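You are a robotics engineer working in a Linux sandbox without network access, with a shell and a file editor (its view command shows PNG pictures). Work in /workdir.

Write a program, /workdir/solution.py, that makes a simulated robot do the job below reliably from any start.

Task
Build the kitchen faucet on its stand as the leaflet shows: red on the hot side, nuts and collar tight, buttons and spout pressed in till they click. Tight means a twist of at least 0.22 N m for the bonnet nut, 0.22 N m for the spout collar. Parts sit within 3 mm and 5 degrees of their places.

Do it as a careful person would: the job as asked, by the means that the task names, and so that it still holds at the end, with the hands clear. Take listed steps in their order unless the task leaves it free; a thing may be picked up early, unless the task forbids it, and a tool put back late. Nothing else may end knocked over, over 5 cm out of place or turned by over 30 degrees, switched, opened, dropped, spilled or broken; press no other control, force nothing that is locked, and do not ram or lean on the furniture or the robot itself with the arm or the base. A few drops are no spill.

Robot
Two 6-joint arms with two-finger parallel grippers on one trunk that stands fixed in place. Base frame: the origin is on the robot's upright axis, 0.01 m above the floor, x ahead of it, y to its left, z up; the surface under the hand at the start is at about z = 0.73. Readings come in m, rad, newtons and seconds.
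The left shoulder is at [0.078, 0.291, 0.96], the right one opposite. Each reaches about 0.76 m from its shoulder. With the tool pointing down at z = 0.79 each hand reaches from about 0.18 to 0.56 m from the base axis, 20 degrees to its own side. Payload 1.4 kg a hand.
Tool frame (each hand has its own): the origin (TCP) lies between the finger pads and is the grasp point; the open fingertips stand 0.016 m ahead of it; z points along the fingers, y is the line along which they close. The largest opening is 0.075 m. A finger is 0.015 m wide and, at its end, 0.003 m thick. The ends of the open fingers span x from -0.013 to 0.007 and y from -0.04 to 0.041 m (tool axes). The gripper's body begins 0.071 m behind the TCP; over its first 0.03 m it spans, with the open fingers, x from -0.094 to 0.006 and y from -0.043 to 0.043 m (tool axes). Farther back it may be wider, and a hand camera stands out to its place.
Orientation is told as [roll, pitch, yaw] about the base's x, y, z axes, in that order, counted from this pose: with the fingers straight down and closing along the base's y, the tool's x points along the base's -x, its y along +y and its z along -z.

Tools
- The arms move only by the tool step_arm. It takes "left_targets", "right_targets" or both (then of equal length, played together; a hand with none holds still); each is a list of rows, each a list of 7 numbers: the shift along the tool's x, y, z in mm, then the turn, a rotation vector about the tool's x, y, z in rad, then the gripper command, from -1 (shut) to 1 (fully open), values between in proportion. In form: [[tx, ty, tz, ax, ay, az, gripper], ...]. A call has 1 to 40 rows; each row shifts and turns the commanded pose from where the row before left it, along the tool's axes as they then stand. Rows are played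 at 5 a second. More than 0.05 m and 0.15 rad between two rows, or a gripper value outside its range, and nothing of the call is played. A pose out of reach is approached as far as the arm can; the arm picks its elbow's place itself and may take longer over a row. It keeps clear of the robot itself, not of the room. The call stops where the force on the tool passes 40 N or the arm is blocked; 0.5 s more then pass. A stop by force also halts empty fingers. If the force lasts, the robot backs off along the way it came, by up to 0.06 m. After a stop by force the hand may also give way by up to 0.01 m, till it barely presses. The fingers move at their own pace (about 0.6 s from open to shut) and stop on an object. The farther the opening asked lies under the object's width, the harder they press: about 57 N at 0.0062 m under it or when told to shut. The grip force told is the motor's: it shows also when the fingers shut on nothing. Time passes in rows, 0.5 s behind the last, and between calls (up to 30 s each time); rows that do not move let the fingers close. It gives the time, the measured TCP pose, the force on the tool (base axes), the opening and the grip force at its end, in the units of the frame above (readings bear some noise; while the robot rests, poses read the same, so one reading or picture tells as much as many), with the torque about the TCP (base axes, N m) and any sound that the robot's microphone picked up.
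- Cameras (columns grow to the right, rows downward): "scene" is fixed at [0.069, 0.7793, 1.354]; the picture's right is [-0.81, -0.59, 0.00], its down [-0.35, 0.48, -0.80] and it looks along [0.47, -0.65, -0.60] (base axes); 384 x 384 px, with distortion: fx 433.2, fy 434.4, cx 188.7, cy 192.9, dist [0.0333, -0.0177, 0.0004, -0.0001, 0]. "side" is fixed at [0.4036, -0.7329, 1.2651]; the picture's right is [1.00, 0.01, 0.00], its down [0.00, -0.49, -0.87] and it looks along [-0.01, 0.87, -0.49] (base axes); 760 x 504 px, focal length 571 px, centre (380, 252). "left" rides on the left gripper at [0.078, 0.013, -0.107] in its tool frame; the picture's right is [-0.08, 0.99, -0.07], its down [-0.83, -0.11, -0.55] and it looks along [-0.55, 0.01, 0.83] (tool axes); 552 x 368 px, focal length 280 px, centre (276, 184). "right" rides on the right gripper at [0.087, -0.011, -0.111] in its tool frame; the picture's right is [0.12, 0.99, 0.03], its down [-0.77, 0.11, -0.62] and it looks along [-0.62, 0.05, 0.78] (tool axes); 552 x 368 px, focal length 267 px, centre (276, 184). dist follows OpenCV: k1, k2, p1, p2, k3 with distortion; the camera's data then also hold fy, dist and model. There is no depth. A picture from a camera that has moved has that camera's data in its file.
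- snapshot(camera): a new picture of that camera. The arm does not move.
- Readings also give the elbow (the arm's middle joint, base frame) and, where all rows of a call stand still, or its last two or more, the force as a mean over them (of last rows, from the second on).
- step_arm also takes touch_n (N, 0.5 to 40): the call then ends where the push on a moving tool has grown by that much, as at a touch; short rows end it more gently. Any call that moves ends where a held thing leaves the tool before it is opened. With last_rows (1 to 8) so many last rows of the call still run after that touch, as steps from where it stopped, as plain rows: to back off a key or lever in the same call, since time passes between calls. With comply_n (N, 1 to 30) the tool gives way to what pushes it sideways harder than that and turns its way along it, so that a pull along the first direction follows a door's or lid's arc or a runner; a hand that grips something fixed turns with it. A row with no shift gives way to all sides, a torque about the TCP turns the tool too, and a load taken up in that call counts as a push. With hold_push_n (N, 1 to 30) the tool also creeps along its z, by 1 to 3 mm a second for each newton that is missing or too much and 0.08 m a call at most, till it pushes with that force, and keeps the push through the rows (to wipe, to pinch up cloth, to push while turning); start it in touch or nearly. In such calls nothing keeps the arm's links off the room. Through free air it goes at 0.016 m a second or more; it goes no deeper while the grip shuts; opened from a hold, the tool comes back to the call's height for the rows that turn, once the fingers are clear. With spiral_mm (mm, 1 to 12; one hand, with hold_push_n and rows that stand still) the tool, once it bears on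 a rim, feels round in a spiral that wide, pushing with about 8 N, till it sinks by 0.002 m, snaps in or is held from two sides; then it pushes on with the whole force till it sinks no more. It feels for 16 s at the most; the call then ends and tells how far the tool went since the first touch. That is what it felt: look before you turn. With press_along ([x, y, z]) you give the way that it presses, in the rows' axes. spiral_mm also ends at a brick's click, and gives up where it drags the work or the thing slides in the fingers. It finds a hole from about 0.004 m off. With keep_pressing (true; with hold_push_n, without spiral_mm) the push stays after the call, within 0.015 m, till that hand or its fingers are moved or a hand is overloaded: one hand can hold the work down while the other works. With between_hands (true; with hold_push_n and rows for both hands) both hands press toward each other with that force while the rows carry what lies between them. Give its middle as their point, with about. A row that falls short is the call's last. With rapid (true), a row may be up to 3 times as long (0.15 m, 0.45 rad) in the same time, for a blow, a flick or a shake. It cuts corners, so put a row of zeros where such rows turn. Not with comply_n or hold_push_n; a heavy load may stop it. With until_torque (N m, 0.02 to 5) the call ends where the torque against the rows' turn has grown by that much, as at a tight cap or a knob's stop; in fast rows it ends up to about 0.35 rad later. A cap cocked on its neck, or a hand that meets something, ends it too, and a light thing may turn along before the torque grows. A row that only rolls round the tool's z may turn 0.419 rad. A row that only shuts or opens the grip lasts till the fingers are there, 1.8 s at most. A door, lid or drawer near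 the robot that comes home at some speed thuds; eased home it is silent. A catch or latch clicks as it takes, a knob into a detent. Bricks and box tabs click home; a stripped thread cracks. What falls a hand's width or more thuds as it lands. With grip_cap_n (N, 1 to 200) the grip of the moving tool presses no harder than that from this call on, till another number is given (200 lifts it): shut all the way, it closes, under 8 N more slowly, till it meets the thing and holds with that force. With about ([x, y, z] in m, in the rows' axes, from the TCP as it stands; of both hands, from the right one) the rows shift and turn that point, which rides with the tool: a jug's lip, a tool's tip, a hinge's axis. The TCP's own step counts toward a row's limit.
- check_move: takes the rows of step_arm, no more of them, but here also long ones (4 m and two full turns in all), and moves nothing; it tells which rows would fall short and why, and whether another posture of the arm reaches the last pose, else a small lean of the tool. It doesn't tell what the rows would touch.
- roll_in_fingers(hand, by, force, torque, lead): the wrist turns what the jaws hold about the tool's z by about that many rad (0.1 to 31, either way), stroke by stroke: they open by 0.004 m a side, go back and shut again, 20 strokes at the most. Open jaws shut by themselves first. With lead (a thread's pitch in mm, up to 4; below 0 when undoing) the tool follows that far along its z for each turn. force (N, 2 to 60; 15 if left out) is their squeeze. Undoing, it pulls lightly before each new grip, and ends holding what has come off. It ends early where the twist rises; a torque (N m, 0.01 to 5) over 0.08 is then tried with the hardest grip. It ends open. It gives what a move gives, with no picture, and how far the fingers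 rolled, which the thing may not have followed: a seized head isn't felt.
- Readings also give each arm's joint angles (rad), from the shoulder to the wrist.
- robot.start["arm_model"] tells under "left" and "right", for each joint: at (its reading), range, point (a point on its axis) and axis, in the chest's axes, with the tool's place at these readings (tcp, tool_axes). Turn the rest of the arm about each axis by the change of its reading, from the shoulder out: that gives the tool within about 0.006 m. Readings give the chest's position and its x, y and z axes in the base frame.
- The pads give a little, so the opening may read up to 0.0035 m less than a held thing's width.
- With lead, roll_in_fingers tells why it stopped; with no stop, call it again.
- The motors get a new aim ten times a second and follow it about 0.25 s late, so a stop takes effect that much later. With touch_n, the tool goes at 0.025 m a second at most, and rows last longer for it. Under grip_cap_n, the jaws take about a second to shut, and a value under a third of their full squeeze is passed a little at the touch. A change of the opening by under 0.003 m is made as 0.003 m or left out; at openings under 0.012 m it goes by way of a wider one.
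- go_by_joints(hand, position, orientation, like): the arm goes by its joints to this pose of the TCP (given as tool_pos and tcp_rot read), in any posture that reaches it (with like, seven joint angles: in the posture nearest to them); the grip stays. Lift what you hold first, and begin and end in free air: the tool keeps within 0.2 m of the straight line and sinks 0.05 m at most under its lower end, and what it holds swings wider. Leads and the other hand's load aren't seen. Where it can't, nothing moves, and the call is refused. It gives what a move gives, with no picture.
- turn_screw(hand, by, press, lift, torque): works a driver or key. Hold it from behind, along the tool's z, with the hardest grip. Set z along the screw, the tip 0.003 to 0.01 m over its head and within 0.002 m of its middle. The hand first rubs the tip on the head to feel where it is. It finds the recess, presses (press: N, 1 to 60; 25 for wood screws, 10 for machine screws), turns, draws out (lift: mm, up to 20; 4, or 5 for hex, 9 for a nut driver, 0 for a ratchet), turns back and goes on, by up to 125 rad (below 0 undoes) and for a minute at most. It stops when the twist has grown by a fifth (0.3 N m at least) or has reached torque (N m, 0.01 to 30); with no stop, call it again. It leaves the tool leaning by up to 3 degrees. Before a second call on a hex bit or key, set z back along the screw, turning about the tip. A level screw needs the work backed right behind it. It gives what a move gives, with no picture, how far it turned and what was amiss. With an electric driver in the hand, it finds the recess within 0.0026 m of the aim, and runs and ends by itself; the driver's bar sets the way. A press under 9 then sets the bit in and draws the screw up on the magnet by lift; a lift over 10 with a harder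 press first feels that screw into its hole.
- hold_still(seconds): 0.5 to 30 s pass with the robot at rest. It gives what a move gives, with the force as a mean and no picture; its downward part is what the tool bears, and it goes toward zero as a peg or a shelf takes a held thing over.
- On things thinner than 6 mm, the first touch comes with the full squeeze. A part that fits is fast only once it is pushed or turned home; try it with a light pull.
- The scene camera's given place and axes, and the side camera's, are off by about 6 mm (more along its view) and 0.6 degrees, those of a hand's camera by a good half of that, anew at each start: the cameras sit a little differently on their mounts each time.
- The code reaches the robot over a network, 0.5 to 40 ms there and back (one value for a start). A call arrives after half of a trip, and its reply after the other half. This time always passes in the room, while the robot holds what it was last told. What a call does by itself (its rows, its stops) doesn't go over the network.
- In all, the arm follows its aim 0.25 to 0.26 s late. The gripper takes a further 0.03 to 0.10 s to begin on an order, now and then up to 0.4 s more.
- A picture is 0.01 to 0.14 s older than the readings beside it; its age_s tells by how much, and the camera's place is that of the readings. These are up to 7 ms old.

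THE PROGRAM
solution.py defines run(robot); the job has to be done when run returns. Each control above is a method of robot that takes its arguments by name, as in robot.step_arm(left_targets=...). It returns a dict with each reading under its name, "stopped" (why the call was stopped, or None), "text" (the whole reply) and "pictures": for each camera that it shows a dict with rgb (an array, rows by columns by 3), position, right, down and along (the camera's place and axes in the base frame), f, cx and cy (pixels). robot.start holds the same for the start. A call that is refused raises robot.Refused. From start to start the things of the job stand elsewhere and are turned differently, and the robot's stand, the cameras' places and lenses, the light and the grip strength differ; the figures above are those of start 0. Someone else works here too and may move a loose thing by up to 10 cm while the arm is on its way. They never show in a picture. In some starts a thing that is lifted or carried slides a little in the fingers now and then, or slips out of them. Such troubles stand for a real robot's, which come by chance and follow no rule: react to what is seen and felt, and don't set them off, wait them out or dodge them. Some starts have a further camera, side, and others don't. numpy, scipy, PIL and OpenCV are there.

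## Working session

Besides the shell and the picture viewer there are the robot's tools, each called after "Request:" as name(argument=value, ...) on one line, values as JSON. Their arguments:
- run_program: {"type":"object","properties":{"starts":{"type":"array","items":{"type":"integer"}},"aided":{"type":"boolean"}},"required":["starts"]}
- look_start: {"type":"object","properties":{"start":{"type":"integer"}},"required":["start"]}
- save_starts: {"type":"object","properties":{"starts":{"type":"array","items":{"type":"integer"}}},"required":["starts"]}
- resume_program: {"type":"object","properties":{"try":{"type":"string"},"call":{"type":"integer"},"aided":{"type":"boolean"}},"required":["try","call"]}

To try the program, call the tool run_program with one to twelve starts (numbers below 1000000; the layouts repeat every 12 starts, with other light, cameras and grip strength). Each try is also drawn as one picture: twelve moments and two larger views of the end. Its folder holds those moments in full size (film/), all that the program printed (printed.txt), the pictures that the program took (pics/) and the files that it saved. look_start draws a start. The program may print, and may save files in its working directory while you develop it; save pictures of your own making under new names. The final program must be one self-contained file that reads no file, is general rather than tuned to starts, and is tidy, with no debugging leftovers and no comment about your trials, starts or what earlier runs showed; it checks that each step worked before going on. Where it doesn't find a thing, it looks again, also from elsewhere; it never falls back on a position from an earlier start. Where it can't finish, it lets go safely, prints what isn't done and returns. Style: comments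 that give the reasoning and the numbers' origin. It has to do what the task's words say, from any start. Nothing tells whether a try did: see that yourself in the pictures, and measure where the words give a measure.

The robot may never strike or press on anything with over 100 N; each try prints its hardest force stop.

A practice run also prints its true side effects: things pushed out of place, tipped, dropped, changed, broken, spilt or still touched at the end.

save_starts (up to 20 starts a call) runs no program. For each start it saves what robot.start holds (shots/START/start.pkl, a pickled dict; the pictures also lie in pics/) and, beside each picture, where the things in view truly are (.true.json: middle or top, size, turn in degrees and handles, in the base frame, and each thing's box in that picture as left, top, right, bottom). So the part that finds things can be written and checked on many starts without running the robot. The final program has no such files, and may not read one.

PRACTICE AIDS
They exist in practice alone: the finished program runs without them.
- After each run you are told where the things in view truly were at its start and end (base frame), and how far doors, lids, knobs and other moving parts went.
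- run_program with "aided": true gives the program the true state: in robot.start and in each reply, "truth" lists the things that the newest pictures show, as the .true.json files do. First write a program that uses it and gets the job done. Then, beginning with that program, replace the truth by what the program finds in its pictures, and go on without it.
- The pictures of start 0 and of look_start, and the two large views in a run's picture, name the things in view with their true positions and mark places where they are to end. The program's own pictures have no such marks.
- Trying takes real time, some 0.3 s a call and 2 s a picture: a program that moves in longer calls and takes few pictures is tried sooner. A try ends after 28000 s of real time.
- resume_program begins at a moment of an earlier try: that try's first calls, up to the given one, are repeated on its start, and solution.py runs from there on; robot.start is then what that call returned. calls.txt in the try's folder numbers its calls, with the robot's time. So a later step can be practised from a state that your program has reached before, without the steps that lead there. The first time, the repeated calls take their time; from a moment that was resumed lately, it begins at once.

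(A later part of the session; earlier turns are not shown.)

```bash
cd /workdir && cat src/00_head.py src/10_kin.py src/20_arm.py
```

```text
"""Builds the kitchen faucet on its stand."""
from copy import copy
from functools import cache, cached_property
from itertools import combinations, product

import cv2
import numpy as np
from scipy import ndimage, sparse
from scipy.sparse.csgraph import connected_components
from scipy.spatial import ConvexHull
from scipy.spatial.distance import cdist
from scipy.spatial.transform import Rotation

MM = 0.001
UP = np.array([0.0, 0.0, 1.0])


class Trouble(Exception):
    """A step did not work; the text says what was seen or felt."""


# ---------------------------------------------------------------------------------------------
# Poses (4 x 4 matrices, singly or stacked) and the arm's kinematics
# ---------------------------------------------------------------------------------------------

def pose(shift=(0, 0, 0), turn=(0, 0, 0)):
    T = np.eye(4)
    T[:3, :3] = cv2.Rodrigues(np.array(turn, float))[0]
    T[:3, 3] = shift
    return T


def spin(axis, angle):
    """Turns about the x (0), y (1) or z (2) axis, one for each angle."""
    angle = np.asarray(angle, float)
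    T = np.zeros(angle.shape + (4, 4))
    a, b = (axis + 1) % 3, (axis + 2) % 3
    T[..., axis, axis] = T[..., 3, 3] = 1
    T[..., a, a] = T[..., b, b] = np.cos(angle)
    T[..., b, a] = np.sin(angle)
    T[..., a, b] = -np.sin(angle)
    return T


def inv(T):
    return np.linalg.inv(T)


def apply(T, points):
    return np.asarray(points) @ T[:3, :3].T + T[:3, 3]


def norm(v):
    return np.linalg.norm(v, axis=-1)


def unit(v):
    return v / np.maximum(norm(v), 1e-12)[..., None]


def wrap(angle, period=2 * np.pi):
    return (angle + period / 2) % period - period / 2


def rotvec(R):
    return Rotation.from_matrix(R).as_rotvec()


def yaw_of(T):
    return np.arctan2(T[1, 0] - T[0, 1], T[0, 0] + T[1, 1])


def lean_of(T):
    return np.arccos(np.clip(T[2, 2], -1, 1))


def gap(A, B):
    """Shift and turn, in the outer frame's axes, that bring pose A to pose B."""
    return np.r_[B[:3, 3] - A[:3, 3], rotvec(B[:3, :3] @ A[:3, :3].T)]


def moved(T, step):
    """The inverse of gap: pose T shifted, and turned about its own origin."""
    out = pose(T[:3, 3] + step[:3], step[3:] if len(step) > 3 else (0, 0, 0))
    out[:3, :3] = out[:3, :3] @ T[:3, :3]
    return out


# The chain below is robot.start["arm_model"] brought to the posture with the upper arm upright,
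# the forearm ahead and the fingers down. Angles are counted from there, alike for both arms.
FINGERS_DOWN = np.diag([-1.0, 1.0, -1.0, 1.0])
JOINT_AXES = (2, 1, 1, 1, 0, 2)
LINKS = np.array([[20, 0, 0], [0, 0, 264], [245, 0, 60], [0, 0, -74], [0, 0, 0],
                  [-44, 0, -166.3]]) * MM
JOINTS = [0, 1, 3, 4, 5, 6]  # the third of the seven readings is a blank
JOINT_ZERO = np.array([0, 0, 1, 1, 1, 0]) * np.pi / 2
JOINT_SIGN = {"left": np.array([-1, 1, 1, 1, 1, 1]), "right": np.array([1, 1, 1, 1, -1, -1])}


def chain(base, q):
    """The frames of the six joints, then that of the tool."""
    T, frames = base, []
    for i in range(6):
        T = T @ spin(JOINT_AXES[i], q[..., i])
        frames.append(T)
        T = T @ pose(LINKS[i])
    return frames + [T @ FINGERS_DOWN]


def forward(base, q):
    return chain(base, q)[-1]


def jacobian(base, q, point=None):
    """Shift of a point on the hand (the TCP if left out) and turn, per turn of each joint."""
    frames = chain(base, q)
    point = frames[-1][:3, 3] if point is None else point
    axes = np.array([F[:3, a] for F, a in zip(frames, JOINT_AXES)])
    levers = point - np.array([F[:3, 3] for F in frames[:6]])
    return np.vstack([np.cross(axes, levers).T, axes.T])


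def bend_of(q):
    """How far the elbow is from straight."""
    return q[..., 2] + np.arctan2(LINKS[2, 0], LINKS[2, 2])


def inverse(base, T):
    """Joint angles (elbow up) for tool poses; NaN where the arm is too short.

    The last two axes meet in a point that lies in the arm's upright plane, which gives a
    closed form."""
    T = inv(base) @ T
    M = (T @ FINGERS_DOWN)[..., :3, :3]
    wrist = T[..., :3, 3] - M @ LINKS[5]
    q1 = np.arctan2(wrist[..., 1], wrist[..., 0])
    N = spin(2, -q1)[..., :3, :3] @ M
    pitch = np.arctan2(N[..., 0, 2], N[..., 2, 2])
    q5 = -np.arcsin(np.clip(N[..., 1, 2], -1, 1))
    q6 = np.arctan2(N[..., 1, 0], N[..., 1, 1])
    out = np.hypot(wrist[..., 0], wrist[..., 1]) - LINKS[0, 0] - LINKS[3, 2] * np.sin(pitch)
    up = wrist[..., 2] - LINKS[3, 2] * np.cos(pitch)
    upper, fore = norm(LINKS[1]), norm(LINKS[2])
    with np.errstate(invalid="ignore"):
        bend = np.arccos((out ** 2 + up ** 2 - upper ** 2 - fore ** 2) / (2 * upper * fore))
    q2 = np.arctan2(out, up) - np.arctan2(fore * np.sin(bend), upper + fore * np.cos(bend))
    q3 = bend - np.arctan2(LINKS[2, 0], LINKS[2, 2])
    return np.stack([q1, q2, q3, pitch - q2 - q3, q5, q6], axis=-1)


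# ---------------------------------------------------------------------------------------------
# One soft arm
# ---------------------------------------------------------------------------------------------

# Measured on this kind of arm, joint by joint from the shoulder out.
FRICTION = np.array([7, 20, 16, 13, 13, 13]) * 1e-3  # rad by which a joint trails its aim
BREAKAWAY = FRICTION * [1.5, 1.8, 1.3, 1.5, 1.5, 1.5]  # rad of lead that starts it in one row
SCATTER = np.array([1.7, 2.5, 5, 2.2, 1.5, 2]) * 1e-3  # rad by which a nudge misses
STIFFNESS = np.array([80, 80, 80, 10, 10, 10.0])     # N m per rad between aim and motor
WINDUP = np.array([0.06, 0.06, 0.06, 0.12, 0.16, 0.16])  # gear twist per rad of that lag
BACKLASH = np.array([2.3, 0, 0, 0, 0, 0]) * 1e-3     # play that gravity does not take up
WRIST_SAG = 0.010     # rad by which the wrist gives when the hand is held out level
SHOULDER_SAG = 0.012  # rad per metre that the wrist stands out from the shoulder
FOOT_LEAN = np.array([0, -0.015])  # rad by which an arm's foot mostly leans back
OPENING = 0.075


def sag(q):
    pitch = q[1] + q[2] + q[3]
    out = LINKS[1, 2] * np.sin(q[1]) + LINKS[2, 0] * np.cos(q[1] + q[2])
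    return np.array([0, SHOULDER_SAG * out, 0, -WRIST_SAG * np.sin(pitch),
                     -0.7 * WRIST_SAG * np.sin(q[4]) * np.cos(pitch), 0])


class Arm:
    """Keeps the motors' aim, the readings and the calibration of one arm.

    The aim is worked out joint by joint, so that friction can be allowed for and a push is
    a pure force; step_arm gets the tool poses that belong to those joint angles."""

    def __init__(self, robot, side):
        self.robot, self.side = robot, side
        model = robot.start["arm_model"][side]
        self.foot = np.array(robot.start["chest position"]) + [*model["point"][0][:2], 0]
        ends = (np.array(model["range"])[JOINTS].T - JOINT_ZERO) * JOINT_SIGN[side]
        self.low, self.high = ends.min(axis=0), ends.max(axis=0)
        self.errors = np.zeros(11)  # six joints' offsets, the foot's lean (2) and shift (3)
        self.mount = None           # the camera's pose in the tool frame
        self.load = self.hold = None  # the thing in the fingers, and its pose in the tool frame
        self.grip, self.clicks = 1.0, 0
        self.kicks = np.array([-BREAKAWAY, BREAKAWAY])
        self.parking = np.array([0.9 if side == "left" else -0.9, 0, 0, -0.15, 0, 0])
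        self.read(robot.start)
        self.aim, self.aim_known = self.motors.copy(), False

    def read(self, reply):
        """Takes in a reply's readings."""
        self.reply = reply
        side = self.side
        self.motors = (np.array(reply[side + "_joint angles"])[JOINTS] - JOINT_ZERO) \
            * JOINT_SIGN[side]
        self.told = pose(reply[side + "_tool_pos"],
                         Rotation.from_euler("xyz", reply[side + "_tcp_rot"]).as_rotvec()) \
            @ FINGERS_DOWN
        self.width = reply[side + "_width"]
        self.force = np.array(reply[side + "_wrist_force"])

    @property
    def offset(self):
        """True joint angles minus their readings."""
        return self.errors[:6]

    @property
    def base(self):
        return pose(self.foot + self.errors[8:], [*self.errors[6:8] + FOOT_LEAN, 0])

    @property
    def q(self):
        """Best estimate of the true joint angles."""
        lag = self.aim - self.motors
        return (self.motors + self.offset + sag(self.motors) - WINDUP * lag
                - BACKLASH * np.clip(lag / (0.7 * FRICTION), -1, 1))

    @property
    def tool(self):
        return forward(self.base, self.q)

    def motors_for(self, q):
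        return q - self.offset - sag(q)

    def slack(self, q):
        """How far (rad) true joint angles stay from the joints' ends and a straight elbow."""
        m = q - self.offset
        least = np.minimum(np.minimum(m - self.low, self.high - m).min(axis=-1), bend_of(q) - 0.3)
        return np.nan_to_num(least, nan=-1.0)

    def play(self, aims, **options):
        """Sends motor aims, one a row; more rows where a step would be too long for one."""
        aims = self.spaced(np.clip(aims, self.low + 0.004, self.high - 0.004))
        for first in range(0, len(aims), 40):
            T = forward(self.base, np.array([self.aim, *aims[first:first + 40]]))
            steps = inv(T[:-1]) @ T[1:]
            rows = np.c_[steps[:, :3, 3] / MM, rotvec(steps[:, :3, :3]), [self.grip] * len(steps)]
            reply = self.robot.step_arm(**{self.side + "_targets": rows.tolist()}, **options)
            self.read(reply)
            self.aim = aims[first + len(rows) - 1]
            self.clicks += "click" in reply["text"]
            if reply["stopped"] or "out of reach" in reply["text"]:
                self.aim, self.aim_known = self.motors.copy(), False  # the command is dropped
                raise Trouble(reply["stopped"] or f"the {self.side} arm fell short")

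    def fix_aim(self):
        """Rows go on from the robot's own command, which the coarse readings give only to a
        millimetre. go_by_joints sets it outright; the arm must be in free air."""
        T = forward(pose(self.foot), self.aim) @ FINGERS_DOWN
        like = np.insert(self.aim * JOINT_SIGN[self.side] + JOINT_ZERO, 2, 0)
        self.read(self.robot.go_by_joints(
            hand=self.side, position=T[:3, 3].tolist(), like=like.tolist(),
            orientation=Rotation.from_matrix(T[:3, :3]).as_euler("xyz").tolist()))
        self.aim_known = True

    def spaced(self, aims):
        out = [self.aim]
        for aim in aims:
            count = 1
            while self.rows(np.linspace(out[-1], aim, count + 1)).max() > 1:
                count += 1
            out += list(np.linspace(out[-1], aim, count + 1)[1:])
        return out[1:]

    def rows(self, path):
        """The length of each step in rows, which may have 0.05 m and 0.15 rad."""
        T = forward(self.base, path)
        steps = inv(T[:-1]) @ T[1:]
        return np.max([norm(steps[:, :3, 3]) / 0.048, norm(rotvec(steps[:, :3, :3])) / 0.145,
                       np.abs(np.diff(path, axis=0)).max(axis=1) / 0.2], axis=0)

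    def effort(self, q, force, point=None):
        """By how much the aims must lead for the hand to give a force (and torque) at a point."""
        return jacobian(self.base, q, point)[:len(force)].T @ force / STIFFNESS

    def rest(self, motors):
        """The aim that leaves the joints in the middle of their friction."""
        if not self.load:
            return motors
        q, (weight, middle) = motors + self.offset, WEIGHTS[self.load.kind]
        point = apply(forward(self.base, q) @ self.hold, np.array(middle) * MM)
        return motors + self.effort(q, UP * weight * self.load.size ** 3, point)

    def follow(self, *legs, pace=1.0, lead=0.0):
        """Runs through legs of true joint angles, easing in and out of each, since the arm
        overshoots at a sudden stop. Each aim leads by its joint's friction, and by lead."""
        path = [self.motors]
        for leg in legs:
            leg = np.array([path[-1]] + [self.motors_for(q) for q in leg])
            length = np.r_[0, np.cumsum(self.rows(leg))]
            t = np.linspace(0, 1, int(1.6 * length[-1] / pace) + 5)[1:]
            at = length[-1] * t ** 2 * (6 - 8 * t + 3 * t ** 2)
            path += list(np.column_stack([np.interp(at, length, joint) for joint in leg.T]))
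        way, aims = np.zeros(6), []
        for before, motors in zip(path, path[1:]):
            way = np.clip(way + (motors - before) / 0.002, -1, 1)
            aims.append(self.rest(motors) + FRICTION * way + lead)
        self.kicks = (self.kicks + [-BREAKAWAY, BREAKAWAY]) / 2  # they hold for one posture
        self.play(aims + aims[-1:] * 2 + [self.rest(path[-1]) + lead])

    def line(self, goal):
        """True joint angles along the straight way from here to a tool pose."""
        here = self.tool
        way = gap(here, goal)
        path = inverse(self.base, np.array([moved(here, way * t) for t in np.arange(1, 9) / 8]))
        if self.slack(path).min() < -0.02:
            raise Trouble(f"the {self.side} arm does not reach that far")
        return path

    def nudge(self, change):
        """Moves joints by a few mrad. A steady aim would stick and then jump; short pulses
        past the breakaway let a joint creep up to its goal. What it then lacks or has too
        much corrects the next pulses."""
        goal, used = self.motors + change, np.array([change < 0, change > 0])
        rest = self.rest(goal) + self.kicks.mean(axis=0)
        pulse = np.where(change, self.rest(goal) + (self.kicks * used).sum(axis=0), rest)
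        self.play([pulse, rest] * 3)
        lack = goal - self.motors
        stuck = lack * change > 0.9 * change ** 2
        self.kicks += used * np.clip(0.6 * lack + 0.0015 * stuck * np.sign(change), -0.004, 0.004)

    def relax(self):
        self.play([self.rest(self.motors)])

    def set_grip(self, width, wait=True):
        self.grip = float(np.clip(2 * width / OPENING - 1, -1, 1))
        if wait:
            self.play([self.aim])

    def look(self):
        picture = self.robot.snapshot(camera=self.side)["pictures"][self.side]
        return View(picture, self)
```

```bash
cd /workdir && cat src/30_shapes.py src/35_parts.py src/40_view.py src/50_fit.py
```

```text
# ---------------------------------------------------------------------------------------------
# Shapes: convex solids (for sight lines and clearance) and edges (for fitting to pictures)
# ---------------------------------------------------------------------------------------------

class Solid:
    """The convex hull of some points, kept as planes, with upright holes (x, y, radius)."""

    def __init__(self, points, holes=()):
        self.points, self.holes = np.array(points, float), list(holes)
        planes = ConvexHull(self.points).equations
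        planes = planes[np.unique(planes.round(5), axis=0, return_index=True)[1]]
        self.normals, self.offsets = planes[:, :3].T, planes[:, 3]
        self.middle = self.points.mean(axis=0)
        self.radius = norm(self.points - self.middle).max()

    def distance(self, points):
        """Never more than the true distance; below zero inside."""
        return (points @ self.normals + self.offsets).max(axis=-1)

    def hides(self, points, eye, swell):
        """Which sight lines from the points to the eye cross the solid, grown by swell."""
        at_point = points @ self.normals + (self.offsets - swell)
        at_eye = eye @ self.normals + (self.offsets - swell)
        with np.errstate(divide="ignore", invalid="ignore"):
            crossing = at_point / (at_point - at_eye)
        enters = np.where(at_point > at_eye, crossing, 0).max(axis=1)
        leaves = np.where(at_point < at_eye, crossing, 1).min(axis=1)
        ends = np.clip([enters, leaves], 0, 1)
        hidden = ends[0] < ends[1]
        for *middle, radius in self.holes:
            off = norm((points + ends[..., None] * (eye - points))[..., :2] - middle)
            hidden &= off.max(axis=0) > radius - swell
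        return hidden

    def placed(self, T):
        return Solid(apply(T, self.points),
                     [(*apply(T, [x, y, 0])[:2], radius) for x, y, radius in self.holes])


def skin_of(corners, spacing):
    """Points all over the hull of some corners."""
    shares = np.array([(a, b, 24 - a - b) for a in range(25) for b in range(25 - a)]) / 24
    points = np.r_[corners, (shares @ corners[ConvexHull(corners).simplices]).reshape(-1, 3)]
    return points[np.unique((points / spacing).round(), axis=0, return_index=True)[1]]


class Shape:
    """A thing's build, given in mm in its own frame (z up from its underside).

    An edge sample is a point, the edge's direction there and a signed radius: with a radius
    it stands for the outline of a round side, which depends on where one looks from."""

    def __init__(self):
        self.solids, self.edges = [], np.zeros((0, 7))
        self.groups = []

    @cached_property
    def radius(self):
        return max(norm(solid.points).max() for solid in self.solids)

    @cached_property
    def skin(self):
        return np.vstack([skin_of(solid.points, 8 * MM) for solid in self.solids])

    def joined(self, other, T):
        """This shape with another one fixed to it at a pose."""
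        both = Shape()
        both.solids = self.solids + [solid.placed(T) for solid in other.solids]
        both.edges = np.r_[self.edges, np.c_[apply(T, other.edges[:, :3]),
                                             other.edges[:, 3:6] @ T[:3, :3].T, other.edges[:, 6]]]
        return both

    def add_edges(self, points, directions, radius=0.0):
        rows = np.zeros((len(points), 7))
        rows[:, :3], rows[:, 3:6], rows[:, 6] = points * MM, directions, radius * MM
        self.edges = np.vstack([self.edges, rows])
        self.groups.append(len(rows))
        return self

    def circle(self, r, z, x=0.0, y=0.0, arc=(0, 2 * np.pi)):
        count = int(r * (arc[1] - arc[0]) / 1.2) + 1
        a = arc[0] + (np.arange(count) + 0.5) / count * (arc[1] - arc[0])
        c, s = np.cos(a), np.sin(a)
        return self.add_edges(np.c_[x + r * c, y + r * s, z + 0 * a], np.c_[-s, c, 0 * a])

    def line(self, a, b, radius=0.0, spacing=1.2):
        a, b = np.array(a, float), np.array(b, float)
        count = max(int(norm(b - a) / spacing), 3)
        points = np.linspace(a, b, count + 1)[1:-1]
        for r in {radius, -radius}:
            self.add_edges(points, unit(b - a), r)
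        return self

    def lines(self, corners, **options):
        for a, b in zip(corners, corners[1:]):
            self.line(a, b, **options)
        return self

    def rectangle(self, x0, x1, y0, y1, z, **options):
        return self.lines([(x0, y0, z), (x1, y0, z), (x1, y1, z), (x0, y1, z), (x0, y0, z)],
                          **options)

    def box(self, x0, x1, y0, y1, z0, z1):
        self.solids.append(Solid([np.array([x, y, z]) * MM for x in (x0, x1)
                                  for y in (y0, y1) for z in (z0, z1)]))
        return self

    def turned(self, profile, x=0.0, y=0.0):
        """A solid of revolution from (radius, height) pairs."""
        a = np.arange(20) * np.pi / 10
        self.solids.append(Solid(np.vstack(
            [np.c_[x + r * np.cos(a), y + r * np.sin(a), z + 0 * a] for r, z in profile]) * MM))
        return self

    def hole(self, r, *heights, y=0.0):
        """A hole through the last solid, with its edges at some heights."""
        self.solids[-1].holes.append((0, y * MM, r * MM))
        for z in heights:
            self.circle(r, z, y=y)
        return self

    def drum(self, r, z0, z1, x=0.0, y=0.0):
        """An upright cylinder with its outline and its top and bottom edges."""
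        self.turned([(r, z0), (r, z1)], x, y).line((x, y, z0), (x, y, z1), r)
        return self.circle(r, z1, x, y).circle(r, z0, x, y)


def hand_solids(width):
    """Corner points of the fingers' convex pieces and of the gripper's body (tool frame)."""
    half = width / 2 / MM - 0.5
    solids = [[(x, side * (half + y), z) for x, thick, z in piece for y in (0, thick)]
              for piece in FINGER_PIECES for side in (-1, 1)]
    solids.append([(x, y, z) for x in (-94, 6.6) for y in (-43, 43) for z in (-70, -101)])
    solids.append([(x, half + y, z) for x in (-94, 6.6) for y in (-36, 24) for z in (-61, -71)])
    return [np.array(points) * MM for points in solids]


# A finger from its tip back, as (tool x, thickness, tool z) in mm, from the hands' own pictures.
FINGER_PIECES = [
    [(6.6, 3, 16), (-3.5, 3, 16), (-17, 5, 1), (6.6, 7.5, -12), (-28, 7.5, -12)],
    [(6.6, 7.5, -12), (-28, 7.5, -12), (6.6, 19, -40), (-52, 19, -40)],
    [(6.6, 19, -40), (-52, 19, -40), (6.6, 25, -52), (-94, 25, -54), (6.6, 25, -63),
     (-94, 25, -70)],
]


PITCH = 101.6  # mm between the valve bodies
SLAB, RIM = 41.5, 71.0  # mm from the table to the stand's top and to the bodies' rims


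def make_shapes():
    """The kit at its largest size, measured in hand-camera pictures from all sides."""
    stand = Shape().box(-60, 60, -155, 155, 0, SLAB).rectangle(-60, 60, -155, 155, SLAB, spacing=3)
    plate = Shape().box(-29, 29, -131, 131, 0, 12)
    for y in (-PITCH, 0, PITCH):
        stand.drum(14.7, SLAB, RIM, y=y).hole(11.4 if y else 10, RIM, y=y)
        plate.hole(15.35, 12, 0, y=y)
    for s in (-1, 1):
        plate.line((29 * s, -120 * s, 12), (29 * s, 120 * s, 12), spacing=3)
        plate.line((19 * s, 131 * s, 12), (-19 * s, 131 * s, 12))
    cartridge = Shape().drum(10, 0, 24).drum(7.2, 24, 40).drum(2.7, 53, 60.5)
    cartridge.box(-4.2, 4.2, -4.2, 4.2, 40, 52).box(-14.3, 14.3, -2.5, 2.5, 19, 24)
    cartridge.rectangle(-4.2, 4.2, -4.2, 4.2, 52)
    for s, z in product((-1, 1), (19, 24)):
        cartridge.lines([(10 * s, -2.5 * s, z), (14.3 * s, -2.5 * s, z), (14.3 * s, 2.5 * s, z),
                         (10 * s, 2.5 * s, z)], spacing=0.8)
    for x, y in product((-4.2, 4.2), repeat=2):
        cartridge.line((x, y, 40), (x, y, 52))
    nut = Shape().drum(19.1, 0, 18).circle(7.7, 18)
    collar = Shape().drum(21.4, 0, 19.3).turned([(21.4, 19.3), (17.8, 26)])
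    collar.circle(17.8, 26).circle(10.2, 26)
    bell = Shape().turned([(25.7, 0), (24.2, 29), (20.8, 33)])
    bell.circle(25.7, 0).circle(24.2, 29).circle(20.8, 33).circle(8.1, 33)
    bell.line((0, 0, 0), (0, 0, 14), 25.3).line((0, 0, 14), (0, 0, 28), 24.6)
    lever = Shape().drum(19, 0, 9).turned([(19, 9), (16.9, 15.7)]).circle(16.9, 15.7)
    lever.rectangle(-4.55, 4.55, -4.55, 4.55, 15.7).box(15, 70, -6, 6, 3, 13)
    lever.line((20, 0, 8), (67, 0, 8), 6)
    button = Shape().drum(10.9, 0, 9).turned([(10.9, 9), (8, 11)])
    spout = Shape().drum(14, 27, 30).drum(11, 90, 105, x=-110).turned([(9.7, 0), (9.7, 113)])
    a = np.linspace(0, np.pi, 13)
    spout.lines(np.r_[[(0, 0, 35)], np.c_[55 * np.cos(a) - 55, 0 * a, 113 + 55 * np.sin(a)]],
                radius=9.7)
    ring = np.c_[np.cos(2 * a), np.sin(2 * a)] * 10
    for ends in zip(a[::2], a[2::2]):
        spout.solids.append(Solid(np.array([((55 + out) * np.cos(b) - 55, y, 113 + (55 + out)
                                             * np.sin(b)) for b in ends for out, y in ring]) * MM))
    block = Shape().box(-30, 30, -30, 30, 0, 26).rectangle(-30, 30, -30, 30, 26)
    strip = Shape().box(-25, 25, -57, 57, 0, 9).rectangle(-25, 25, -57, 57, 9, spacing=2)
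    strip.circle(10.7, 9, y=-30).circle(10.7, 9, y=30)
    fingers = Shape()
    for s in (-1, 1):
        fingers.lines([(x, s * y, z) for x, y, z in [
            (-42, 38.4, -29.5), (-16.5, 37.1, 0.8), (-3.5, 36.9, 14), (6.6, 37, 13.8),
            (6.6, 39.5, 14.1), (6.6, 44.3, -12.4), (6.6, 60.1, -50.5)]], spacing=0.8)
    return dict(stand=stand, plate=plate, cartridge=cartridge, nut=nut, collar=collar, bell=bell,
                lever=lever, button=button, spout=spout, block=block, strip=strip, fingers=fingers)


SHAPES = make_shapes()


# Each part's weight (N) and where it acts (mm).
WEIGHTS = {"plate": (1.5, (0, 0, 6)), "cartridge": (0.3, (0, 0, 20)), "nut": (0.3, (0, 0, 9)),
           "collar": (0.4, (0, 0, 12)), "bell": (0.4, (0, 0, 18)), "lever": (0.5, (12, 0, 8)),
           "button": (0.0, (0, 0, 5)), "spout": (2.0, (-35, 0, 105))}

# ---------------------------------------------------------------------------------------------
# Pictures
# ---------------------------------------------------------------------------------------------

class View:
    """A hand camera's picture with the camera's pose (columns: right, down, along)."""

    def __init__(self, picture, arm):
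        self.rgb = np.ascontiguousarray(picture["rgb"])
        self.f = picture["f"]
        self.centre = np.array([picture["cx"], picture["cy"]]) - 0.5  # in pixel indices
        if arm.mount is None:
            axes = np.column_stack([picture["right"], picture["down"], picture["along"]])
            arm.mount = inv(arm.told) @ pose(picture["position"], rotvec(axes))
        self.arm, self.readings, self.width = arm, arm.q - arm.offset, arm.width
        self.errors = np.zeros(6)  # of these very readings, as far as they are known
        self.place_camera()

    def place_camera(self):
        self.q = self.readings + self.arm.offset + self.errors
        self.pose = forward(self.arm.base, self.q) @ self.arm.mount

    @property
    def eye(self):
        return self.pose[:3, 3]

    @property
    def tool(self):
        return self.pose @ inv(self.arm.mount)

    def project(self, points):
        local = (points - self.eye) @ self.pose[:3, :3]
        return local[..., :2] / np.maximum(local[..., 2:], 0.01) * self.f + self.centre

    def rays(self, pixels):
        """Sight lines in the camera's own axes."""
        return unit(np.c_[(pixels - self.centre) / self.f, np.ones(len(pixels))])

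    def uncovered(self, solids):
        """1 where none of the solids, given by their corners, is in the picture."""
        bare = np.ones(self.rgb.shape[:2], np.uint8)
        for corners in solids:
            if ((corners - self.eye) @ self.pose[:3, 2]).min() > 0.01:
                outline = self.project(corners).round().astype(np.int32)
                cv2.fillConvexPoly(bare, cv2.convexHull(outline), 0)
        return bare

    @cached_property
    def free(self):
        """1 where the picture is not covered by the hand itself."""
        free = self.uncovered([apply(self.tool, corners) for corners in hand_solids(self.width)])
        return cv2.erode(free, np.ones((5, 5), np.uint8), borderValue=0)

    def shows(self, points):
        column, row = self.project(points).round().astype(int).T
        rows, columns = self.free.shape
        return self.free[row.clip(0, rows - 1), column.clip(0, columns - 1)] > 0

    @cached_property
    def tones(self):
        """Log colours, whose differences are alike in light and shade."""
        return cv2.GaussianBlur(np.log(self.rgb.astype(np.float32) + 60), (0, 0), 0.6)

    def weighted(self, known):
        """The tones with a fourth channel: how well each pixel shows the table. What lies on
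        the outline of a known thing is most likely that thing."""
        rows, columns = np.indices(self.free.shape)
        steep = -self.rays(np.c_[columns.ravel(), rows.ravel()]) @ self.pose[2, :3]
        bare = self.uncovered([apply(thing.pose, solid.points * thing.size)
                               for thing in known for solid in thing.shape.solids])
        weight = np.maximum(steep - 0.3, 0).reshape(rows.shape) ** 2 * self.free * (0.1 + bare)
        return np.dstack([self.tones, weight.astype(np.float32)])

    @cached_property
    def gradients(self):
        return [cv2.Scharr(self.tones, -1, dx, 1 - dx, scale=1 / 32) for dx in (1, 0)]

    def slopes(self, pixels):
        pixels = pixels.astype(np.float32)
        return np.concatenate([cv2.remap(g, pixels, None, cv2.INTER_CUBIC)
                               for g in self.gradients], axis=-1)


# ---------------------------------------------------------------------------------------------
# Fitting a shape's edges to pictures
# ---------------------------------------------------------------------------------------------

class Thing:
    """A shape at a pose and size."""

    def __init__(self, kind, at, size, colour=None):
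        self.kind, self.pose, self.size, self.colour = kind, at, size, colour
        self.shape = SHAPES[kind]

    def __str__(self):
        return f"{self.colour} {self.kind}" if self.colour else self.kind

    @property
    def place(self):
        return self.pose[:3, 3]

    def at(self, T):
        twin = copy(self)
        twin.pose = T
        return twin

    def local(self, points):
        return (points - self.place) @ self.pose[:3, :3] / self.size

    def point(self, x, y, z):
        return apply(self.pose, np.array([x, y, z]) * MM * self.size)

    def distance(self, points, far=0.03):
        """Clearance of each point from the thing, up to far."""
        points, least = self.local(points), np.full(points.shape[:-1], far / self.size)
        for solid in self.shape.solids:
            near = norm(points - solid.middle) < solid.radius + least
            least[near] = np.minimum(least[near], solid.distance(points[near]))
        return least * self.size

    def hides(self, points, eye, swell):
        points, eye = self.local(points), self.local(eye)
        hidden, lines = np.zeros(len(points), bool), unit(points - eye)
        for solid in self.shape.solids:
            to = solid.middle - eye
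            near = ~hidden & (to @ to - (lines @ to) ** 2 < (solid.radius + 2 * abs(swell)) ** 2)
            if near.any():
                hidden[near] = solid.hides(points[near], eye, swell)
        return hidden


class Sighting:
    """Those edges of a thing that a view can see, past the hand and the other things."""

    def __init__(self, thing, view, others=(), own_hand=True):
        self.thing, self.view = thing, view
        edges, eye = thing.shape.edges, thing.local(view.eye)
        self.index = np.arange(len(edges))[::max(1, int(norm(eye) / 0.17))]
        edges = edges[self.index]
        along, radius = edges[:, 3:6], edges[:, 6:]
        toward = eye - edges[:, :3]
        toward -= along * (toward * along).sum(axis=1, keepdims=True)
        share = np.minimum(np.abs(radius) / (norm(toward)[:, None] + 1e-9), 1)
        toward = unit(toward)
        points = edges[:, :3] + np.abs(radius) * share * toward \
            + radius * np.sqrt(1 - share ** 2) * np.cross(along, toward)
        world = apply(thing.pose, points * thing.size)
        seen = (share[:, 0] < 0.6) & view.shows(world)
        for other in (thing, *[o for o in others if o is not thing]):
            if seen.any():
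                swell = (-0.3 if other is thing else 0.8) * MM
                seen[seen] = ~other.hides(world[seen], view.eye, swell)
        self.points, self.along, self.most = points[seen], along[seen], len(seen)
        self.index = self.index[seen]

    def __len__(self):
        return len(self.points)

    def outline(self):
        """The samples in the room and in the picture, with the edges' normals there."""
        world = apply(self.thing.pose, self.points * self.thing.size)
        pixels = self.view.project(world)
        ahead = self.view.project(world + self.along @ self.thing.pose[:3, :3].T * 1e-4)
        return world, pixels, unit(ahead - pixels) @ [[0, 1], [-1, 0]]

    def profiles(self, pixels, normals, steps):
        """Across each edge: the slope that way, and how well the picture's edge lines up."""
        slope = self.view.slopes(pixels[:, None] + normals[:, None] * steps[:, None])
        nx, ny = normals.T[..., None, None]
        across = norm(slope[..., :3] * nx + slope[..., 3:] * ny)
        return across, (across / (norm(slope) + 1e-9)) ** 6

    def peaks(self, pixels, normals, reach):
        """For each sample, the offset (px) of the likeliest edge across it, and its merit."""
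        steps = np.arange(-int(3 * reach) - 2, int(3 * reach) + 3) * PROFILE_STEP
        across, lined_up = self.profiles(pixels, normals, steps)
        before, here, after = across[:, :-2], across[:, 1:-1], across[:, 2:]
        offset = steps[1:-1] + PROFILE_STEP / 2 * (before - after) \
            / np.minimum(before - 2 * here + after, -1e-9)
        merit = np.where((here >= before) & (here > after), here / (here + EDGE_CONTRAST)
                         * lined_up[:, 1:-1] / (1 + (offset / reach) ** 2), 0)
        best = np.arange(len(pixels)), merit.argmax(axis=1)
        return np.where(merit[best] > 0, offset[best], 0), merit[best]

    def merit(self, reach=1.0):
        """Near 0 on bare wood, 0.5 and more where the edges are there."""
        return self.peaks(*self.outline()[1:], reach)[1] if len(self) else np.zeros(0)

    def pulls(self, world, pixels, normals):
        """How far (px) each edge moves with the thing's shift, turn and growth."""
        view, lever = self.view, world - self.thing.place
        depth = (world - view.eye) @ view.pose[:3, 2]
        pull = np.c_[normals * view.f, -(normals * (pixels - view.centre)).sum(axis=1)]
        pull = pull @ view.pose[:3, :3].T / depth[:, None]
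        return np.c_[pull, np.cross(lever, pull), (lever * pull).sum(axis=1)]

    def equations(self, reach):
        """Normal equations for the thing's shift, turn and growth."""
        if not len(self):
            return np.zeros((7, 7)), np.zeros(7)
        outline = self.outline()
        offset, merit = self.peaks(*outline[1:], reach)
        J, weight = self.pulls(*outline), (merit / (0.7 * reach)) ** 2
        return J.T @ (J * weight[:, None]), J.T @ (offset * weight)


EDGE_CONTRAST = 0.02  # slope of log brightness per pixel at which an edge counts half
PROFILE_STEP = 0.6    # px


def spread(sideways, height, lean, yaw):
    """The covariance of a pose that may well be off by so many mm and degrees."""
    return np.diag(np.r_[np.array([sideways, sideways, height]) * MM,
                         np.radians([lean, lean, yaw])] ** 2)


def search(sightings, covariance):
    """The step, from a grid over all likely ones, that lays most edges on slopes."""
    sightings = [(s, s.outline()) for s in sightings if len(s) > 5]
    if not sightings:
        return np.zeros(6)
    root = np.linalg.cholesky(covariance)
    J = np.vstack([s.pulls(*outline)[:, :6] for s, outline in sightings]) @ root
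    sizes, ways = np.linalg.svd(J / np.sqrt(len(J)), full_matrices=False)[1:]
    mesh = 0.6  # px by which the edges move from one trial to the next
    while np.prod(2 * np.floor(2.6 * sizes / mesh) + 1) > 4000:
        mesh *= 1.1
    trials = np.array(list(product(*[np.arange(-n, n + 1) * mesh / max(size, 1e-9) for size in sizes
                                     for n in [int(2.6 * size / mesh)]]))) @ ways
    trials = trials[norm(trials) < 3]
    at = (trials @ J.T / PROFILE_STEP).round().astype(int)
    far = np.abs(at).max() + 2
    across, lined_up = np.concatenate(
        [s.profiles(*outline[1:], np.arange(-far, far + 1) * PROFILE_STEP)
         for s, outline in sightings], axis=1)
    merit = ndimage.gaussian_filter1d(across / (across + 2 * EDGE_CONTRAST) * lined_up, mesh)
    score = merit[np.arange(len(J)), at + far].mean(axis=1) * (1 - 0.012 * norm(trials) ** 2)
    return root @ trials[score.argmax()]


def merit_of(sightings, reach=1.0):
    return np.concatenate([s.merit(reach) for s in sightings] + [np.zeros(5)]).mean()


def fit(thing, views, covariance, others=()):
    """Moves a thing onto its edges in the views; returns the merit of the fit."""
    expected, prior = thing.pose, inv(covariance)
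    thing.pose = moved(expected, search([Sighting(thing, v, others) for v in views], covariance))
    sightings = [Sighting(thing, view, others) for view in views]
    for reach in (2, 1.5, 1, 1, 0.8):
        H, g = prior.copy(), prior @ gap(thing.pose, expected)
        for sighting in sightings:
            dH, dg = sighting.equations(reach)
            H, g = H + dH[:6, :6], g + dg[:6]
        thing.pose = moved(thing.pose, np.linalg.solve(H, g))
    return merit_of(sightings)


def carried(lever):
    """Takes a shift and turn at one point to those at a point that far from it."""
    K = np.eye(6)
    K[:3, 3:] = -np.cross(np.eye(3), lever)
    return K
```

```bash
cd /workdir && cat src/55_calib.py src/60_find.py
```

```text
# ---------------------------------------------------------------------------------------------
# Calibration: the readings are degrees off, the parts' clearances are half a millimetre
# ---------------------------------------------------------------------------------------------

ARM_DOUBT = np.array([0.01, 0.015, 0.015, 0.05, 0.05, 0.05, 0.008, 0.015, 0.012, 0.006, 0.004])  # rad, an arm's errors
READING_DOUBT = np.array([1.5, 1.0, 1.0, 1.3, 1.3, 1.5]) * 1e-3   # rad, one coarse reading
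TABLE = 0.735  # the table's height as the task gives it, to within about 0.01 m


def find_mount(arm, views):
    """Finds where the camera sits from the open fingers in its pictures."""
    fingers, seen = Thing("fingers", np.eye(4), 1.0), [copy(view) for view in views]
    for view in seen:
        view.pose, view.free = arm.mount, np.pad(np.ones_like(view.free)[2:-2, 2:-2], 2)
    K = carried(-arm.mount[:3, 3])
    if fit(fingers, seen, K @ spread(3, 4, 0.2, 0.2) @ K.T) < 0.4:
        raise Trouble(f"the {arm.side} camera does not show its fingers")
    arm.mount = inv(fingers.pose) @ arm.mount


def matched_rays(views):
    """Sight lines to the same spot from two views: (view, ray, other view, ray) arrays."""
    sift = cv2.SIFT_create(1200, contrastThreshold=0.008)
    found = []
    for view in views:
        keys, marks = sift.detectAndCompute(cv2.cvtColor(view.rgb, cv2.COLOR_RGB2GRAY), view.free)
        if len(keys) < 20:
            found.append(None)
            continue
        rays = view.rays(np.array([k.pt for k in keys]) - 0.25)  # SIFT reports 1/4 px too much
        down = rays @ view.pose[:3, :3].T
        spots = view.eye + down * ((TABLE - view.eye[2]) / np.minimum(down[:, 2:], -0.15))
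        found.append((rays, np.sqrt(marks / marks.sum(axis=1, keepdims=True)),
                      spots[:, :2].astype(np.float32)))
    pairs = []
    for i, j in combinations([k for k in range(len(views)) if found[k]], 2):
        (ray_a, mark_a, spot_a), (ray_b, mark_b, spot_b) = found[i], found[j]
        # Six degrees of error in both views part the two spots by less than 0.12 m.
        near = cdist(spot_a, spot_b) < 0.12
        if near.any(axis=1).sum() < 30:
            continue
        unlike = np.where(near, 1 - mark_a @ mark_b.T, 0.3)
        best = unlike.argmin(axis=1)
        first, second = np.partition(unlike, 1, axis=1)[:, :2].T
        mutual = unlike.argmin(axis=0)[best] == np.arange(len(best))
        a = np.flatnonzero(mutual & (first < 0.6 * second) & (first < 0.1))
        if len(a) < 14:
            continue
        A, B = ray_a[a], ray_b[best[a]]
        agree = cv2.findHomography(A[:, :2] / A[:, 2:], B[:, :2] / B[:, 2:], cv2.RANSAC, 0.03)[1]
        if agree is not None and agree.sum() >= 12:
            keep = np.flatnonzero(agree)[:: 1 + int(agree.sum()) // 120]
            pairs.append((np.full(len(keep), i), A[keep], np.full(len(keep), j), B[keep]))
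    if not pairs:
        raise Trouble("the pictures of the table have nothing in common")
    return [np.concatenate(column) for column in zip(*pairs)]


class Adjustment:
    """Least squares over the joints' offsets, each view's own small error and further unknowns."""

    def __init__(self, arms, views, further=()):
        self.arms, self.views = arms, views
        self.starts = np.cumsum([0] + [len(each.errors) for each in arms + views])
        self.first = self.starts[-1]  # index of the first further unknown
        self.doubt = np.r_[np.tile(ARM_DOUBT, len(arms)), np.tile(READING_DOUBT, len(views)),
                           further]

    def link(self, k):
        """The shift and turn of the k-th view's camera with each unknown."""
        view, link = self.views[k], np.zeros((6, len(self.doubt)))
        arm, own = self.starts[[self.arms.index(view.arm), len(self.arms) + k]]
        link[:, arm:arm + 6] = link[:, own:own + 6] = jacobian(view.arm.base, view.q, view.eye)
        link[:, arm + 6:arm + 8] = carried(view.eye - view.arm.foot)[:, 3:5]
        link[:3, arm + 8:arm + 11] = np.eye(3)
        return link

    def step(self, H, g):
        """Solves normal equations and moves the cameras; returns the further unknowns' step."""
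        so_far = np.zeros(len(g))
        so_far[:self.first] = np.concatenate([each.errors for each in self.arms + self.views])
        step = np.linalg.solve(H + np.diag(self.doubt ** -2), g - so_far / self.doubt ** 2)
        for each, change in zip(self.arms + self.views, np.split(step, self.starts[1:])):
            each.errors = each.errors + change
        for view in self.views:
            view.place_camera()
        return step[self.first:]

    def meeting(self, rays, allowed):
        """Normal equations that make matched sight lines meet, to within allowed pixels."""
        first, ray_a, second, ray_b = rays
        poses, allowed = np.array([view.pose for view in self.views]), allowed / self.views[0].f
        a = np.einsum("nij,nj->ni", poses[first, :3, :3], ray_a)
        b = np.einsum("nij,nj->ni", poses[second, :3, :3], ray_b)
        between = poses[second, :3, 3] - poses[first, :3, 3]
        length = norm(np.cross(between, a + b)) / 2
        miss = (between * np.cross(a, b)).sum(axis=1) / length
        weight = 1 / (1 + (miss / (2 * allowed)) ** 2) / (1.5 * allowed)
        slopes = np.c_[-np.cross(a, b), np.cross(a, np.cross(b, between)), np.cross(a, b),
                       np.cross(b, np.cross(between, a))] * (weight / length)[:, None]
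        at = np.c_[6 * first[:, None] + np.arange(6), 6 * second[:, None] + np.arange(6)]
        J = sparse.csr_matrix((slopes.ravel(), at.ravel(), np.arange(len(at) + 1) * 12),
                              shape=(len(at), 6 * len(poses)))
        link = np.vstack([self.link(k) for k in range(len(poses))])
        return link.T @ ((J.T @ J) @ link), -link.T @ (J.T @ (miss * weight))


def calibrate(arms, views, rays):
    """A first calibration, from the wood's grain and whatever else two views share."""
    adjustment = Adjustment(arms, views)
    for allowed in np.r_[np.geomspace(25, 0.7, 14), [0.7] * 3]:
        adjustment.step(*adjustment.meeting(rays, allowed))


# ---------------------------------------------------------------------------------------------
# Finding the things on the table
# ---------------------------------------------------------------------------------------------

class Plan:
    """The table seen from above: views projected onto a level plane and averaged, which
    leaves sharp only what lies at that plane's height."""

    def __init__(self, views, low, high, known=(), cell=1.25 * MM):
        self.views, self.low, self.cell = views, np.array(low), cell
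        self.pictures = [view.weighted(known) for view in views]
        self.edges = cache(self.edges)
        self.shape = tuple(np.ceil((np.array(high) - low) / cell).astype(int))

    def spot(self, index):
        return self.low + np.array(index) * self.cell

    def mean(self, height, feature):
        """Near and steep views count most."""
        total, weights = None, np.zeros(self.shape + (1,), np.float32)
        for view, picture in zip(self.views, self.pictures):
            ahead = view.eye[:2] + 0.3 * view.pose[:2, 2] - self.low
            a, b = (np.clip((ahead + s) / self.cell, 0, self.shape).astype(int) for s in (-0.33, 0.33))
            if (b - a).min() < 8:
                continue
            K = np.array([[view.f, 0, view.centre[0]], [0, view.f, view.centre[1]], [0, 0, 1]])
            M = K @ view.pose[:3, :3].T @ np.c_[[0, self.cell, 0], [self.cell, 0, 0],
                                               np.r_[self.spot(a), height] - view.eye]
            flat = cv2.warpPerspective(picture, M, (b - a)[::-1].tolist(),
                                       flags=cv2.INTER_LINEAR | cv2.WARP_INVERSE_MAP)
            found = feature(np.ascontiguousarray(flat[..., :3])) * flat[..., 3:]
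            if total is None:
                total = np.zeros(self.shape + found.shape[2:], np.float32)
            total[a[0]:b[0], a[1]:b[1]] += found
            weights[a[0]:b[0], a[1]:b[1]] += flat[..., 3:]
        return total / (weights + 0.05), weights[..., 0]

    def edges(self, height):
        """Edges as vectors at twice their angle, so that light-dark and dark-light add up."""
        def doubled(tones):
            gx, gy = (cv2.Scharr(tones, -1, d, 1 - d, scale=1 / 32) for d in (0, 1))
            v = cv2.merge([cv2.transform(c, np.ones((1, 3))) for c in (gx * gx - gy * gy, 2 * gx * gy)])
            size = np.sqrt(cv2.magnitude(*cv2.split(v)))[..., None]
            return v / (size * (size + 2 * EDGE_CONTRAST) + 1e-9)
        return self.mean(height, doubled)[0]

    def match(self, height, points, angles):
        """How well an outline (points, and the angles of their normals) about each cell lies
        on edges. Straight grain averages out."""
        n = int(norm(points).max() / self.cell) + 3
        cells = np.stack(np.mgrid[-n:n + 1, -n:n + 1], axis=-1)
        near = np.exp(-norm(cells[:, :, None] - points / self.cell) ** 2)
        return sum(cv2.filter2D(self.edges(height)[..., k], -1, near @ wave(2 * angles) / near.sum())
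                   for k, wave in enumerate((np.cos, np.sin)))

    def rings(self, height, radius):
        a = np.arange(90) * np.pi / 45
        return self.match(height, radius * np.c_[np.cos(a), np.sin(a)], a)

    def squares(self, height, half):
        along, sides = (v.ravel() for v in np.meshgrid(np.linspace(-1, 1, 30), np.arange(4) * np.pi / 2))
        return np.max([self.match(height, half * np.c_[np.cos(a) - along * np.sin(a),
                                                       np.sin(a) + along * np.cos(a)], a)
                       for a in sides + np.radians(np.arange(0, 90, 7.5))[:, None]], axis=0)

    def spots(self, height, hue):
        """By how much a spot of a button's size has more of a hue than what is round it."""
        mean, weights = self.mean(height, lambda tones: (tones @ np.float32(hue))[..., None])
        spot, around = (cv2.GaussianBlur(mean[..., 0] * (weights + 0.05), (0, 0), r / self.cell)
                        / (cv2.GaussianBlur(weights, (0, 0), r / self.cell) + 1e-3)
                        for r in (4 * MM, 14 * MM))
        return (spot - around) * weights / (weights + 0.05)

    def summits(self, score, count):
        index = np.argwhere((score == ndimage.maximum_filter(score, 15)) & (score > 0.02))
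        return self.spot(index[np.argsort(-score[tuple(index.T)])[:count]])

    def rows_of_three(self, score, pitch):
        """The middles and yaws, best first, of three summits in a row."""
        score, found = ndimage.maximum_filter(score, 7) + 0.2 * score, []
        yaws = np.radians(np.arange(-90, 90, 0.5))
        ways = np.c_[-np.sin(yaws), np.cos(yaws)] * pitch
        for spot in self.summits(score, 12):
            three = [ndimage.map_coordinates(score, (spot + s * ways - self.low).T / self.cell,
                                             order=1) for s in (-1, 0, 1)]
            merit = np.min(three, axis=0) + np.mean(three, axis=0)
            found.append((merit.max(), spot, [yaws[merit.argmax()]]))
        return [each[1:] for each in sorted(found, key=lambda each: -each[0])]


TABLE_AREA = (-0.1, -1.0), (0.9, 1.0)  # all that the hands can reach, and a little more


def table_height(views):
    """The height at which the views agree best on the wood's grain."""
    def grain(tones):
        grey = tones[..., 1]
        return np.clip(grey - cv2.blur(grey, (7, 7)), -0.01, 0.01)[..., None]

    plan, heights = Plan(views, *TABLE_AREA, cell=2 * MM), TABLE + np.arange(-24, 25, 3) * MM
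    sharp = []
    for height in heights:
        mean, weights = plan.mean(height, grain)
        sharp.append(np.average(mean[..., 0] ** 2, weights=weights ** 2))
    top = np.maximum(np.array(sharp) - np.sort(sharp)[-4], 0)
    return np.average(heights, weights=top)


# The circles (radius, height over the table; mm) by which each kind stands out from above.
RINGS = {"stand": [(15, 70), (10, 70)], "plate": [(15.3, 24)], "nut": [(19.1, 18), (7.7, 18)],
         "collar": [(17.8, 26), (10.2, 26), (21.4, 18)], "lever": [(16.9, 16), (5.2, 16), (19, 9)],
         "bell": [(20.8, 33), (8.1, 33), (24.2, 29)], "strip": [(10.7, 9)]}
HUES = {"red": (1, -0.8, -0.2), "blue": (-0.8, -0.2, 1)}
PERIODS = {"cartridge": np.pi, "lever": 2 * np.pi, "spout": 2 * np.pi, "block": np.pi / 2,
           "plate": np.pi}  # the turn after which a thing looks the same; the others are round
REST = 12  # mm, the height of the two rests under the plate
# The merit that a fit must have: between that of the thing itself and that of its look-alikes.
LEAST_MERIT = {"stand": 0.33, "plate": 0.58, "strip": 0.55, "block": 0.5, "nut": 0.52,
               "button": 0.48, "collar": 0.4, "lever": 0.39, "bell": 0.37, "spout": 0.39,
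               "cartridge": 0.33}


class Scene:
    """What is known of the table and the things on it."""

    def __init__(self, arms, views):
        self.arms, self.views, self.things = arms, views, []
        self.size = 0.97  # kits come some percent smaller than the measured one
        self.rays = matched_rays(views)
        calibrate(arms, views, self.rays)
        self.table = table_height(views)
        # The shelf and the arms' feet, with the 18 mm that the robot wants to keep from them.
        robot = Shape().box(-150, 153, -448, 448, 827, 923)
        for arm in arms:
            robot.turned([(62, 900), (62, 1050)], *arm.foot[:2] / MM)
        self.fixtures = robot.solids

    def guesses(self, plan, kind, colour):
        """Spots that look like the thing from above, each with the yaws worth trying."""
        mm = MM * self.size
        yaws = np.arange(0, PERIODS.get(kind, 0.01), 0.2 if kind == "cartridge" else 0.1)
        if colour:
            score = plan.spots(self.table + (9 if kind == "button" else 20) * mm, HUES[colour])
        elif kind in ("spout", "block"):
            score = plan.squares(self.table + 26 * mm, 30 * mm)
        else:
            each = [plan.rings(self.table + h * mm, r * mm) for r, h in RINGS[kind]]
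            score = (np.mean(each, axis=0) + np.min(each, axis=0)) / 2
        if kind in ("stand", "plate"):
            return plan.rows_of_three(score, PITCH * mm)[:2]
        if kind == "strip":
            return [((a + b) / 2, [-np.arctan2(*(a - b))])
                    for a, b in combinations(plan.summits(score, 8), 2)
                    if abs(norm(a - b) - 60 * mm) < 5 * mm]
        return [(spot, yaws) for spot in plan.summits(score, 3 if kind in ("spout", "block") else 7)]

    def best_views(self, thing, views, count):
        """The nearest views that show most of a thing."""
        near = sorted(views, key=lambda view: norm(view.eye - thing.place))[:3 * count]
        worth = [len(seen) / seen.most / norm(view.eye - thing.place) ** 2
                 for view in near for seen in [Sighting(thing, view, self.things)]]
        return [near[k] for k in np.argsort(worth)[::-1][:count] if worth[k] > 0.3 * max(worth)]

    def find(self, wanted, views, area=TABLE_AREA):
        """Adds those of the wanted (kind, colour) pairs that the views show; returns them."""
        plan, tried, found = Plan(views, *area, self.things), [], []
        for kind, colour in dict.fromkeys(wanted):
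            height = self.table + (kind == "plate") * REST * MM * self.size
            for spot, yaws in self.guesses(plan, kind, colour):
                turned = [Thing(kind, pose([*spot, height], UP * yaw), self.size, colour)
                          for yaw in yaws]
                best = self.best_views(turned[0], views, 5)
                thing = max(turned, key=lambda t: merit_of([Sighting(t, v) for v in best[:3]], 2))
                doubt = spread(3 if kind == "cartridge" else 1.5, 0.8, 0.05, 4)
                tried.append((fit(thing, best, doubt, self.things), thing))
        self.tried = tried
        for merit, thing in sorted(tried, key=lambda each: -each[0]):
            name = thing.kind, thing.colour
            if merit > LEAST_MERIT[thing.kind] and self.has_room(thing) and \
                    [(t.kind, t.colour) for t in found].count(name) < wanted.count(name):
                found.append(thing)
                self.things.append(thing)
        return found

    def has_room(self, thing):
        core = np.array([thing.point(0, 0, z) for z in (5, 15)])
        return all(other.distance(core).min() > 4 * MM for other in self.things
                   if {thing.kind, other.kind} != {"block", "spout"})

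    def clearance(self, points, but=None, far=0.03):
        """How far points (in the last but one axis) keep from the things and the robot."""
        least = np.min([solid.distance(points) for solid in self.fixtures], axis=0)
        middle = points.reshape(-1, 3).mean(axis=0)
        within = norm(points - middle).max() + far
        for thing in self.things:
            if thing is not but and norm(thing.place - middle) < within + thing.shape.radius:
                least = np.minimum(least, thing.distance(points, far))
        return least.min(axis=-1)

    def add_tall_things(self):
        """Whatever else stands high on the table, such as the leaflet, is only to be kept clear
        of: its hull is taken from the spots where matched sight lines meet."""
        first, ray_a, second, ray_b = self.rays
        poses = np.array([view.pose for view in self.views])
        a = np.einsum("nij,nj->ni", poses[first, :3, :3], ray_a)
        b = np.einsum("nij,nj->ni", poses[second, :3, :3], ray_b)
        between, across = poses[second, :3, 3] - poses[first, :3, 3], np.cross(a, b)
        depth = (np.cross(between, b) * across).sum(axis=1) / norm(across) ** 2
        spots = poses[first, :3, 3] + a * depth[:, None]
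        spots = spots[(norm(across) > 0.15) & (np.abs((between * unit(across)).sum(axis=1)) < MM)
                      & (depth > 0.15) & (spots[:, 2] > self.table + 0.015)]
        spots = spots[self.clearance(spots[:, None]) > 0.015]
        near = cdist(spots, spots)
        dense = (near < 0.03).sum(axis=1) > 6
        count, label = connected_components(near[dense][:, dense] < 0.05)
        for group in (spots[dense][label == k] for k in range(count)):
            if len(group) > 30 and norm(np.ptp(group, axis=0)) > 0.05:
                self.fixtures.append(Solid(np.r_[group, group * [1, 1, 0] + UP * self.table]))

    def adjust(self, seek=(), reaches=(2, 1.5, 1, 1)):
        """Refines the arms' calibration, the table's height, the kit's size and the things'
        places together: all things stand upright on one level table and are of one size.

        seek: for the first rounds, how far (mm) to search for each thing in each view."""
        for thing in self.things:
            height = self.table + (thing.kind == "plate") * REST * MM * self.size
            thing.pose = pose([*thing.place[:2], height], UP * yaw_of(thing.pose))
        adjustment = Adjustment(self.arms, self.views,
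                                [0.02, 0.03] + [0.02, 0.02, 0.1] * len(self.things))
        first, count = adjustment.first, len(adjustment.doubt)
        for turn, (far, reach) in enumerate([(far, 2) for far in seek] + [(0, r) for r in reaches]):
            if turn <= len(seek):
                seen = [(k, n, Sighting(thing, view, self.things))
                        for k, view in enumerate(self.views) for n, thing in enumerate(self.things)
                        if norm(thing.place - view.eye) < 0.6 and thing.kind not in ("spout", "strip", "block")]
            H, g = adjustment.meeting(self.rays, 0.7)
            for k, n, sighting in seen:
                thing = sighting.thing = self.things[n]
                if len(sighting) < (100 if far else 15):
                    continue
                if far:
                    step = search([sighting], spread(far, far / 3, 0.1, far / 10))
                    sighting.thing = thing.at(moved(thing.pose, step))
                dH, dg = sighting.equations(reach)
                dg += dH[:, :6] @ gap(thing.pose, sighting.thing.pose)
                link = np.zeros((7, count))
                link[:6] = -carried(thing.place - sighting.view.eye) @ adjustment.link(k)
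                link[[2, 6, 0, 1, 5], first + np.r_[0, 1, 2 + 3 * n + np.arange(3)]] = 1
                H, g = H + link.T @ dH @ link, g + link.T @ dg
            step = adjustment.step(H, g)
            self.table, self.size = self.table + step[0], self.size * (1 + step[1])
            for thing, (x, y, yaw) in zip(self.things, step[2:].reshape(-1, 3)):
                thing.pose = moved(thing.pose, [x, y, step[0], 0, 0, yaw])
                thing.size = self.size
```

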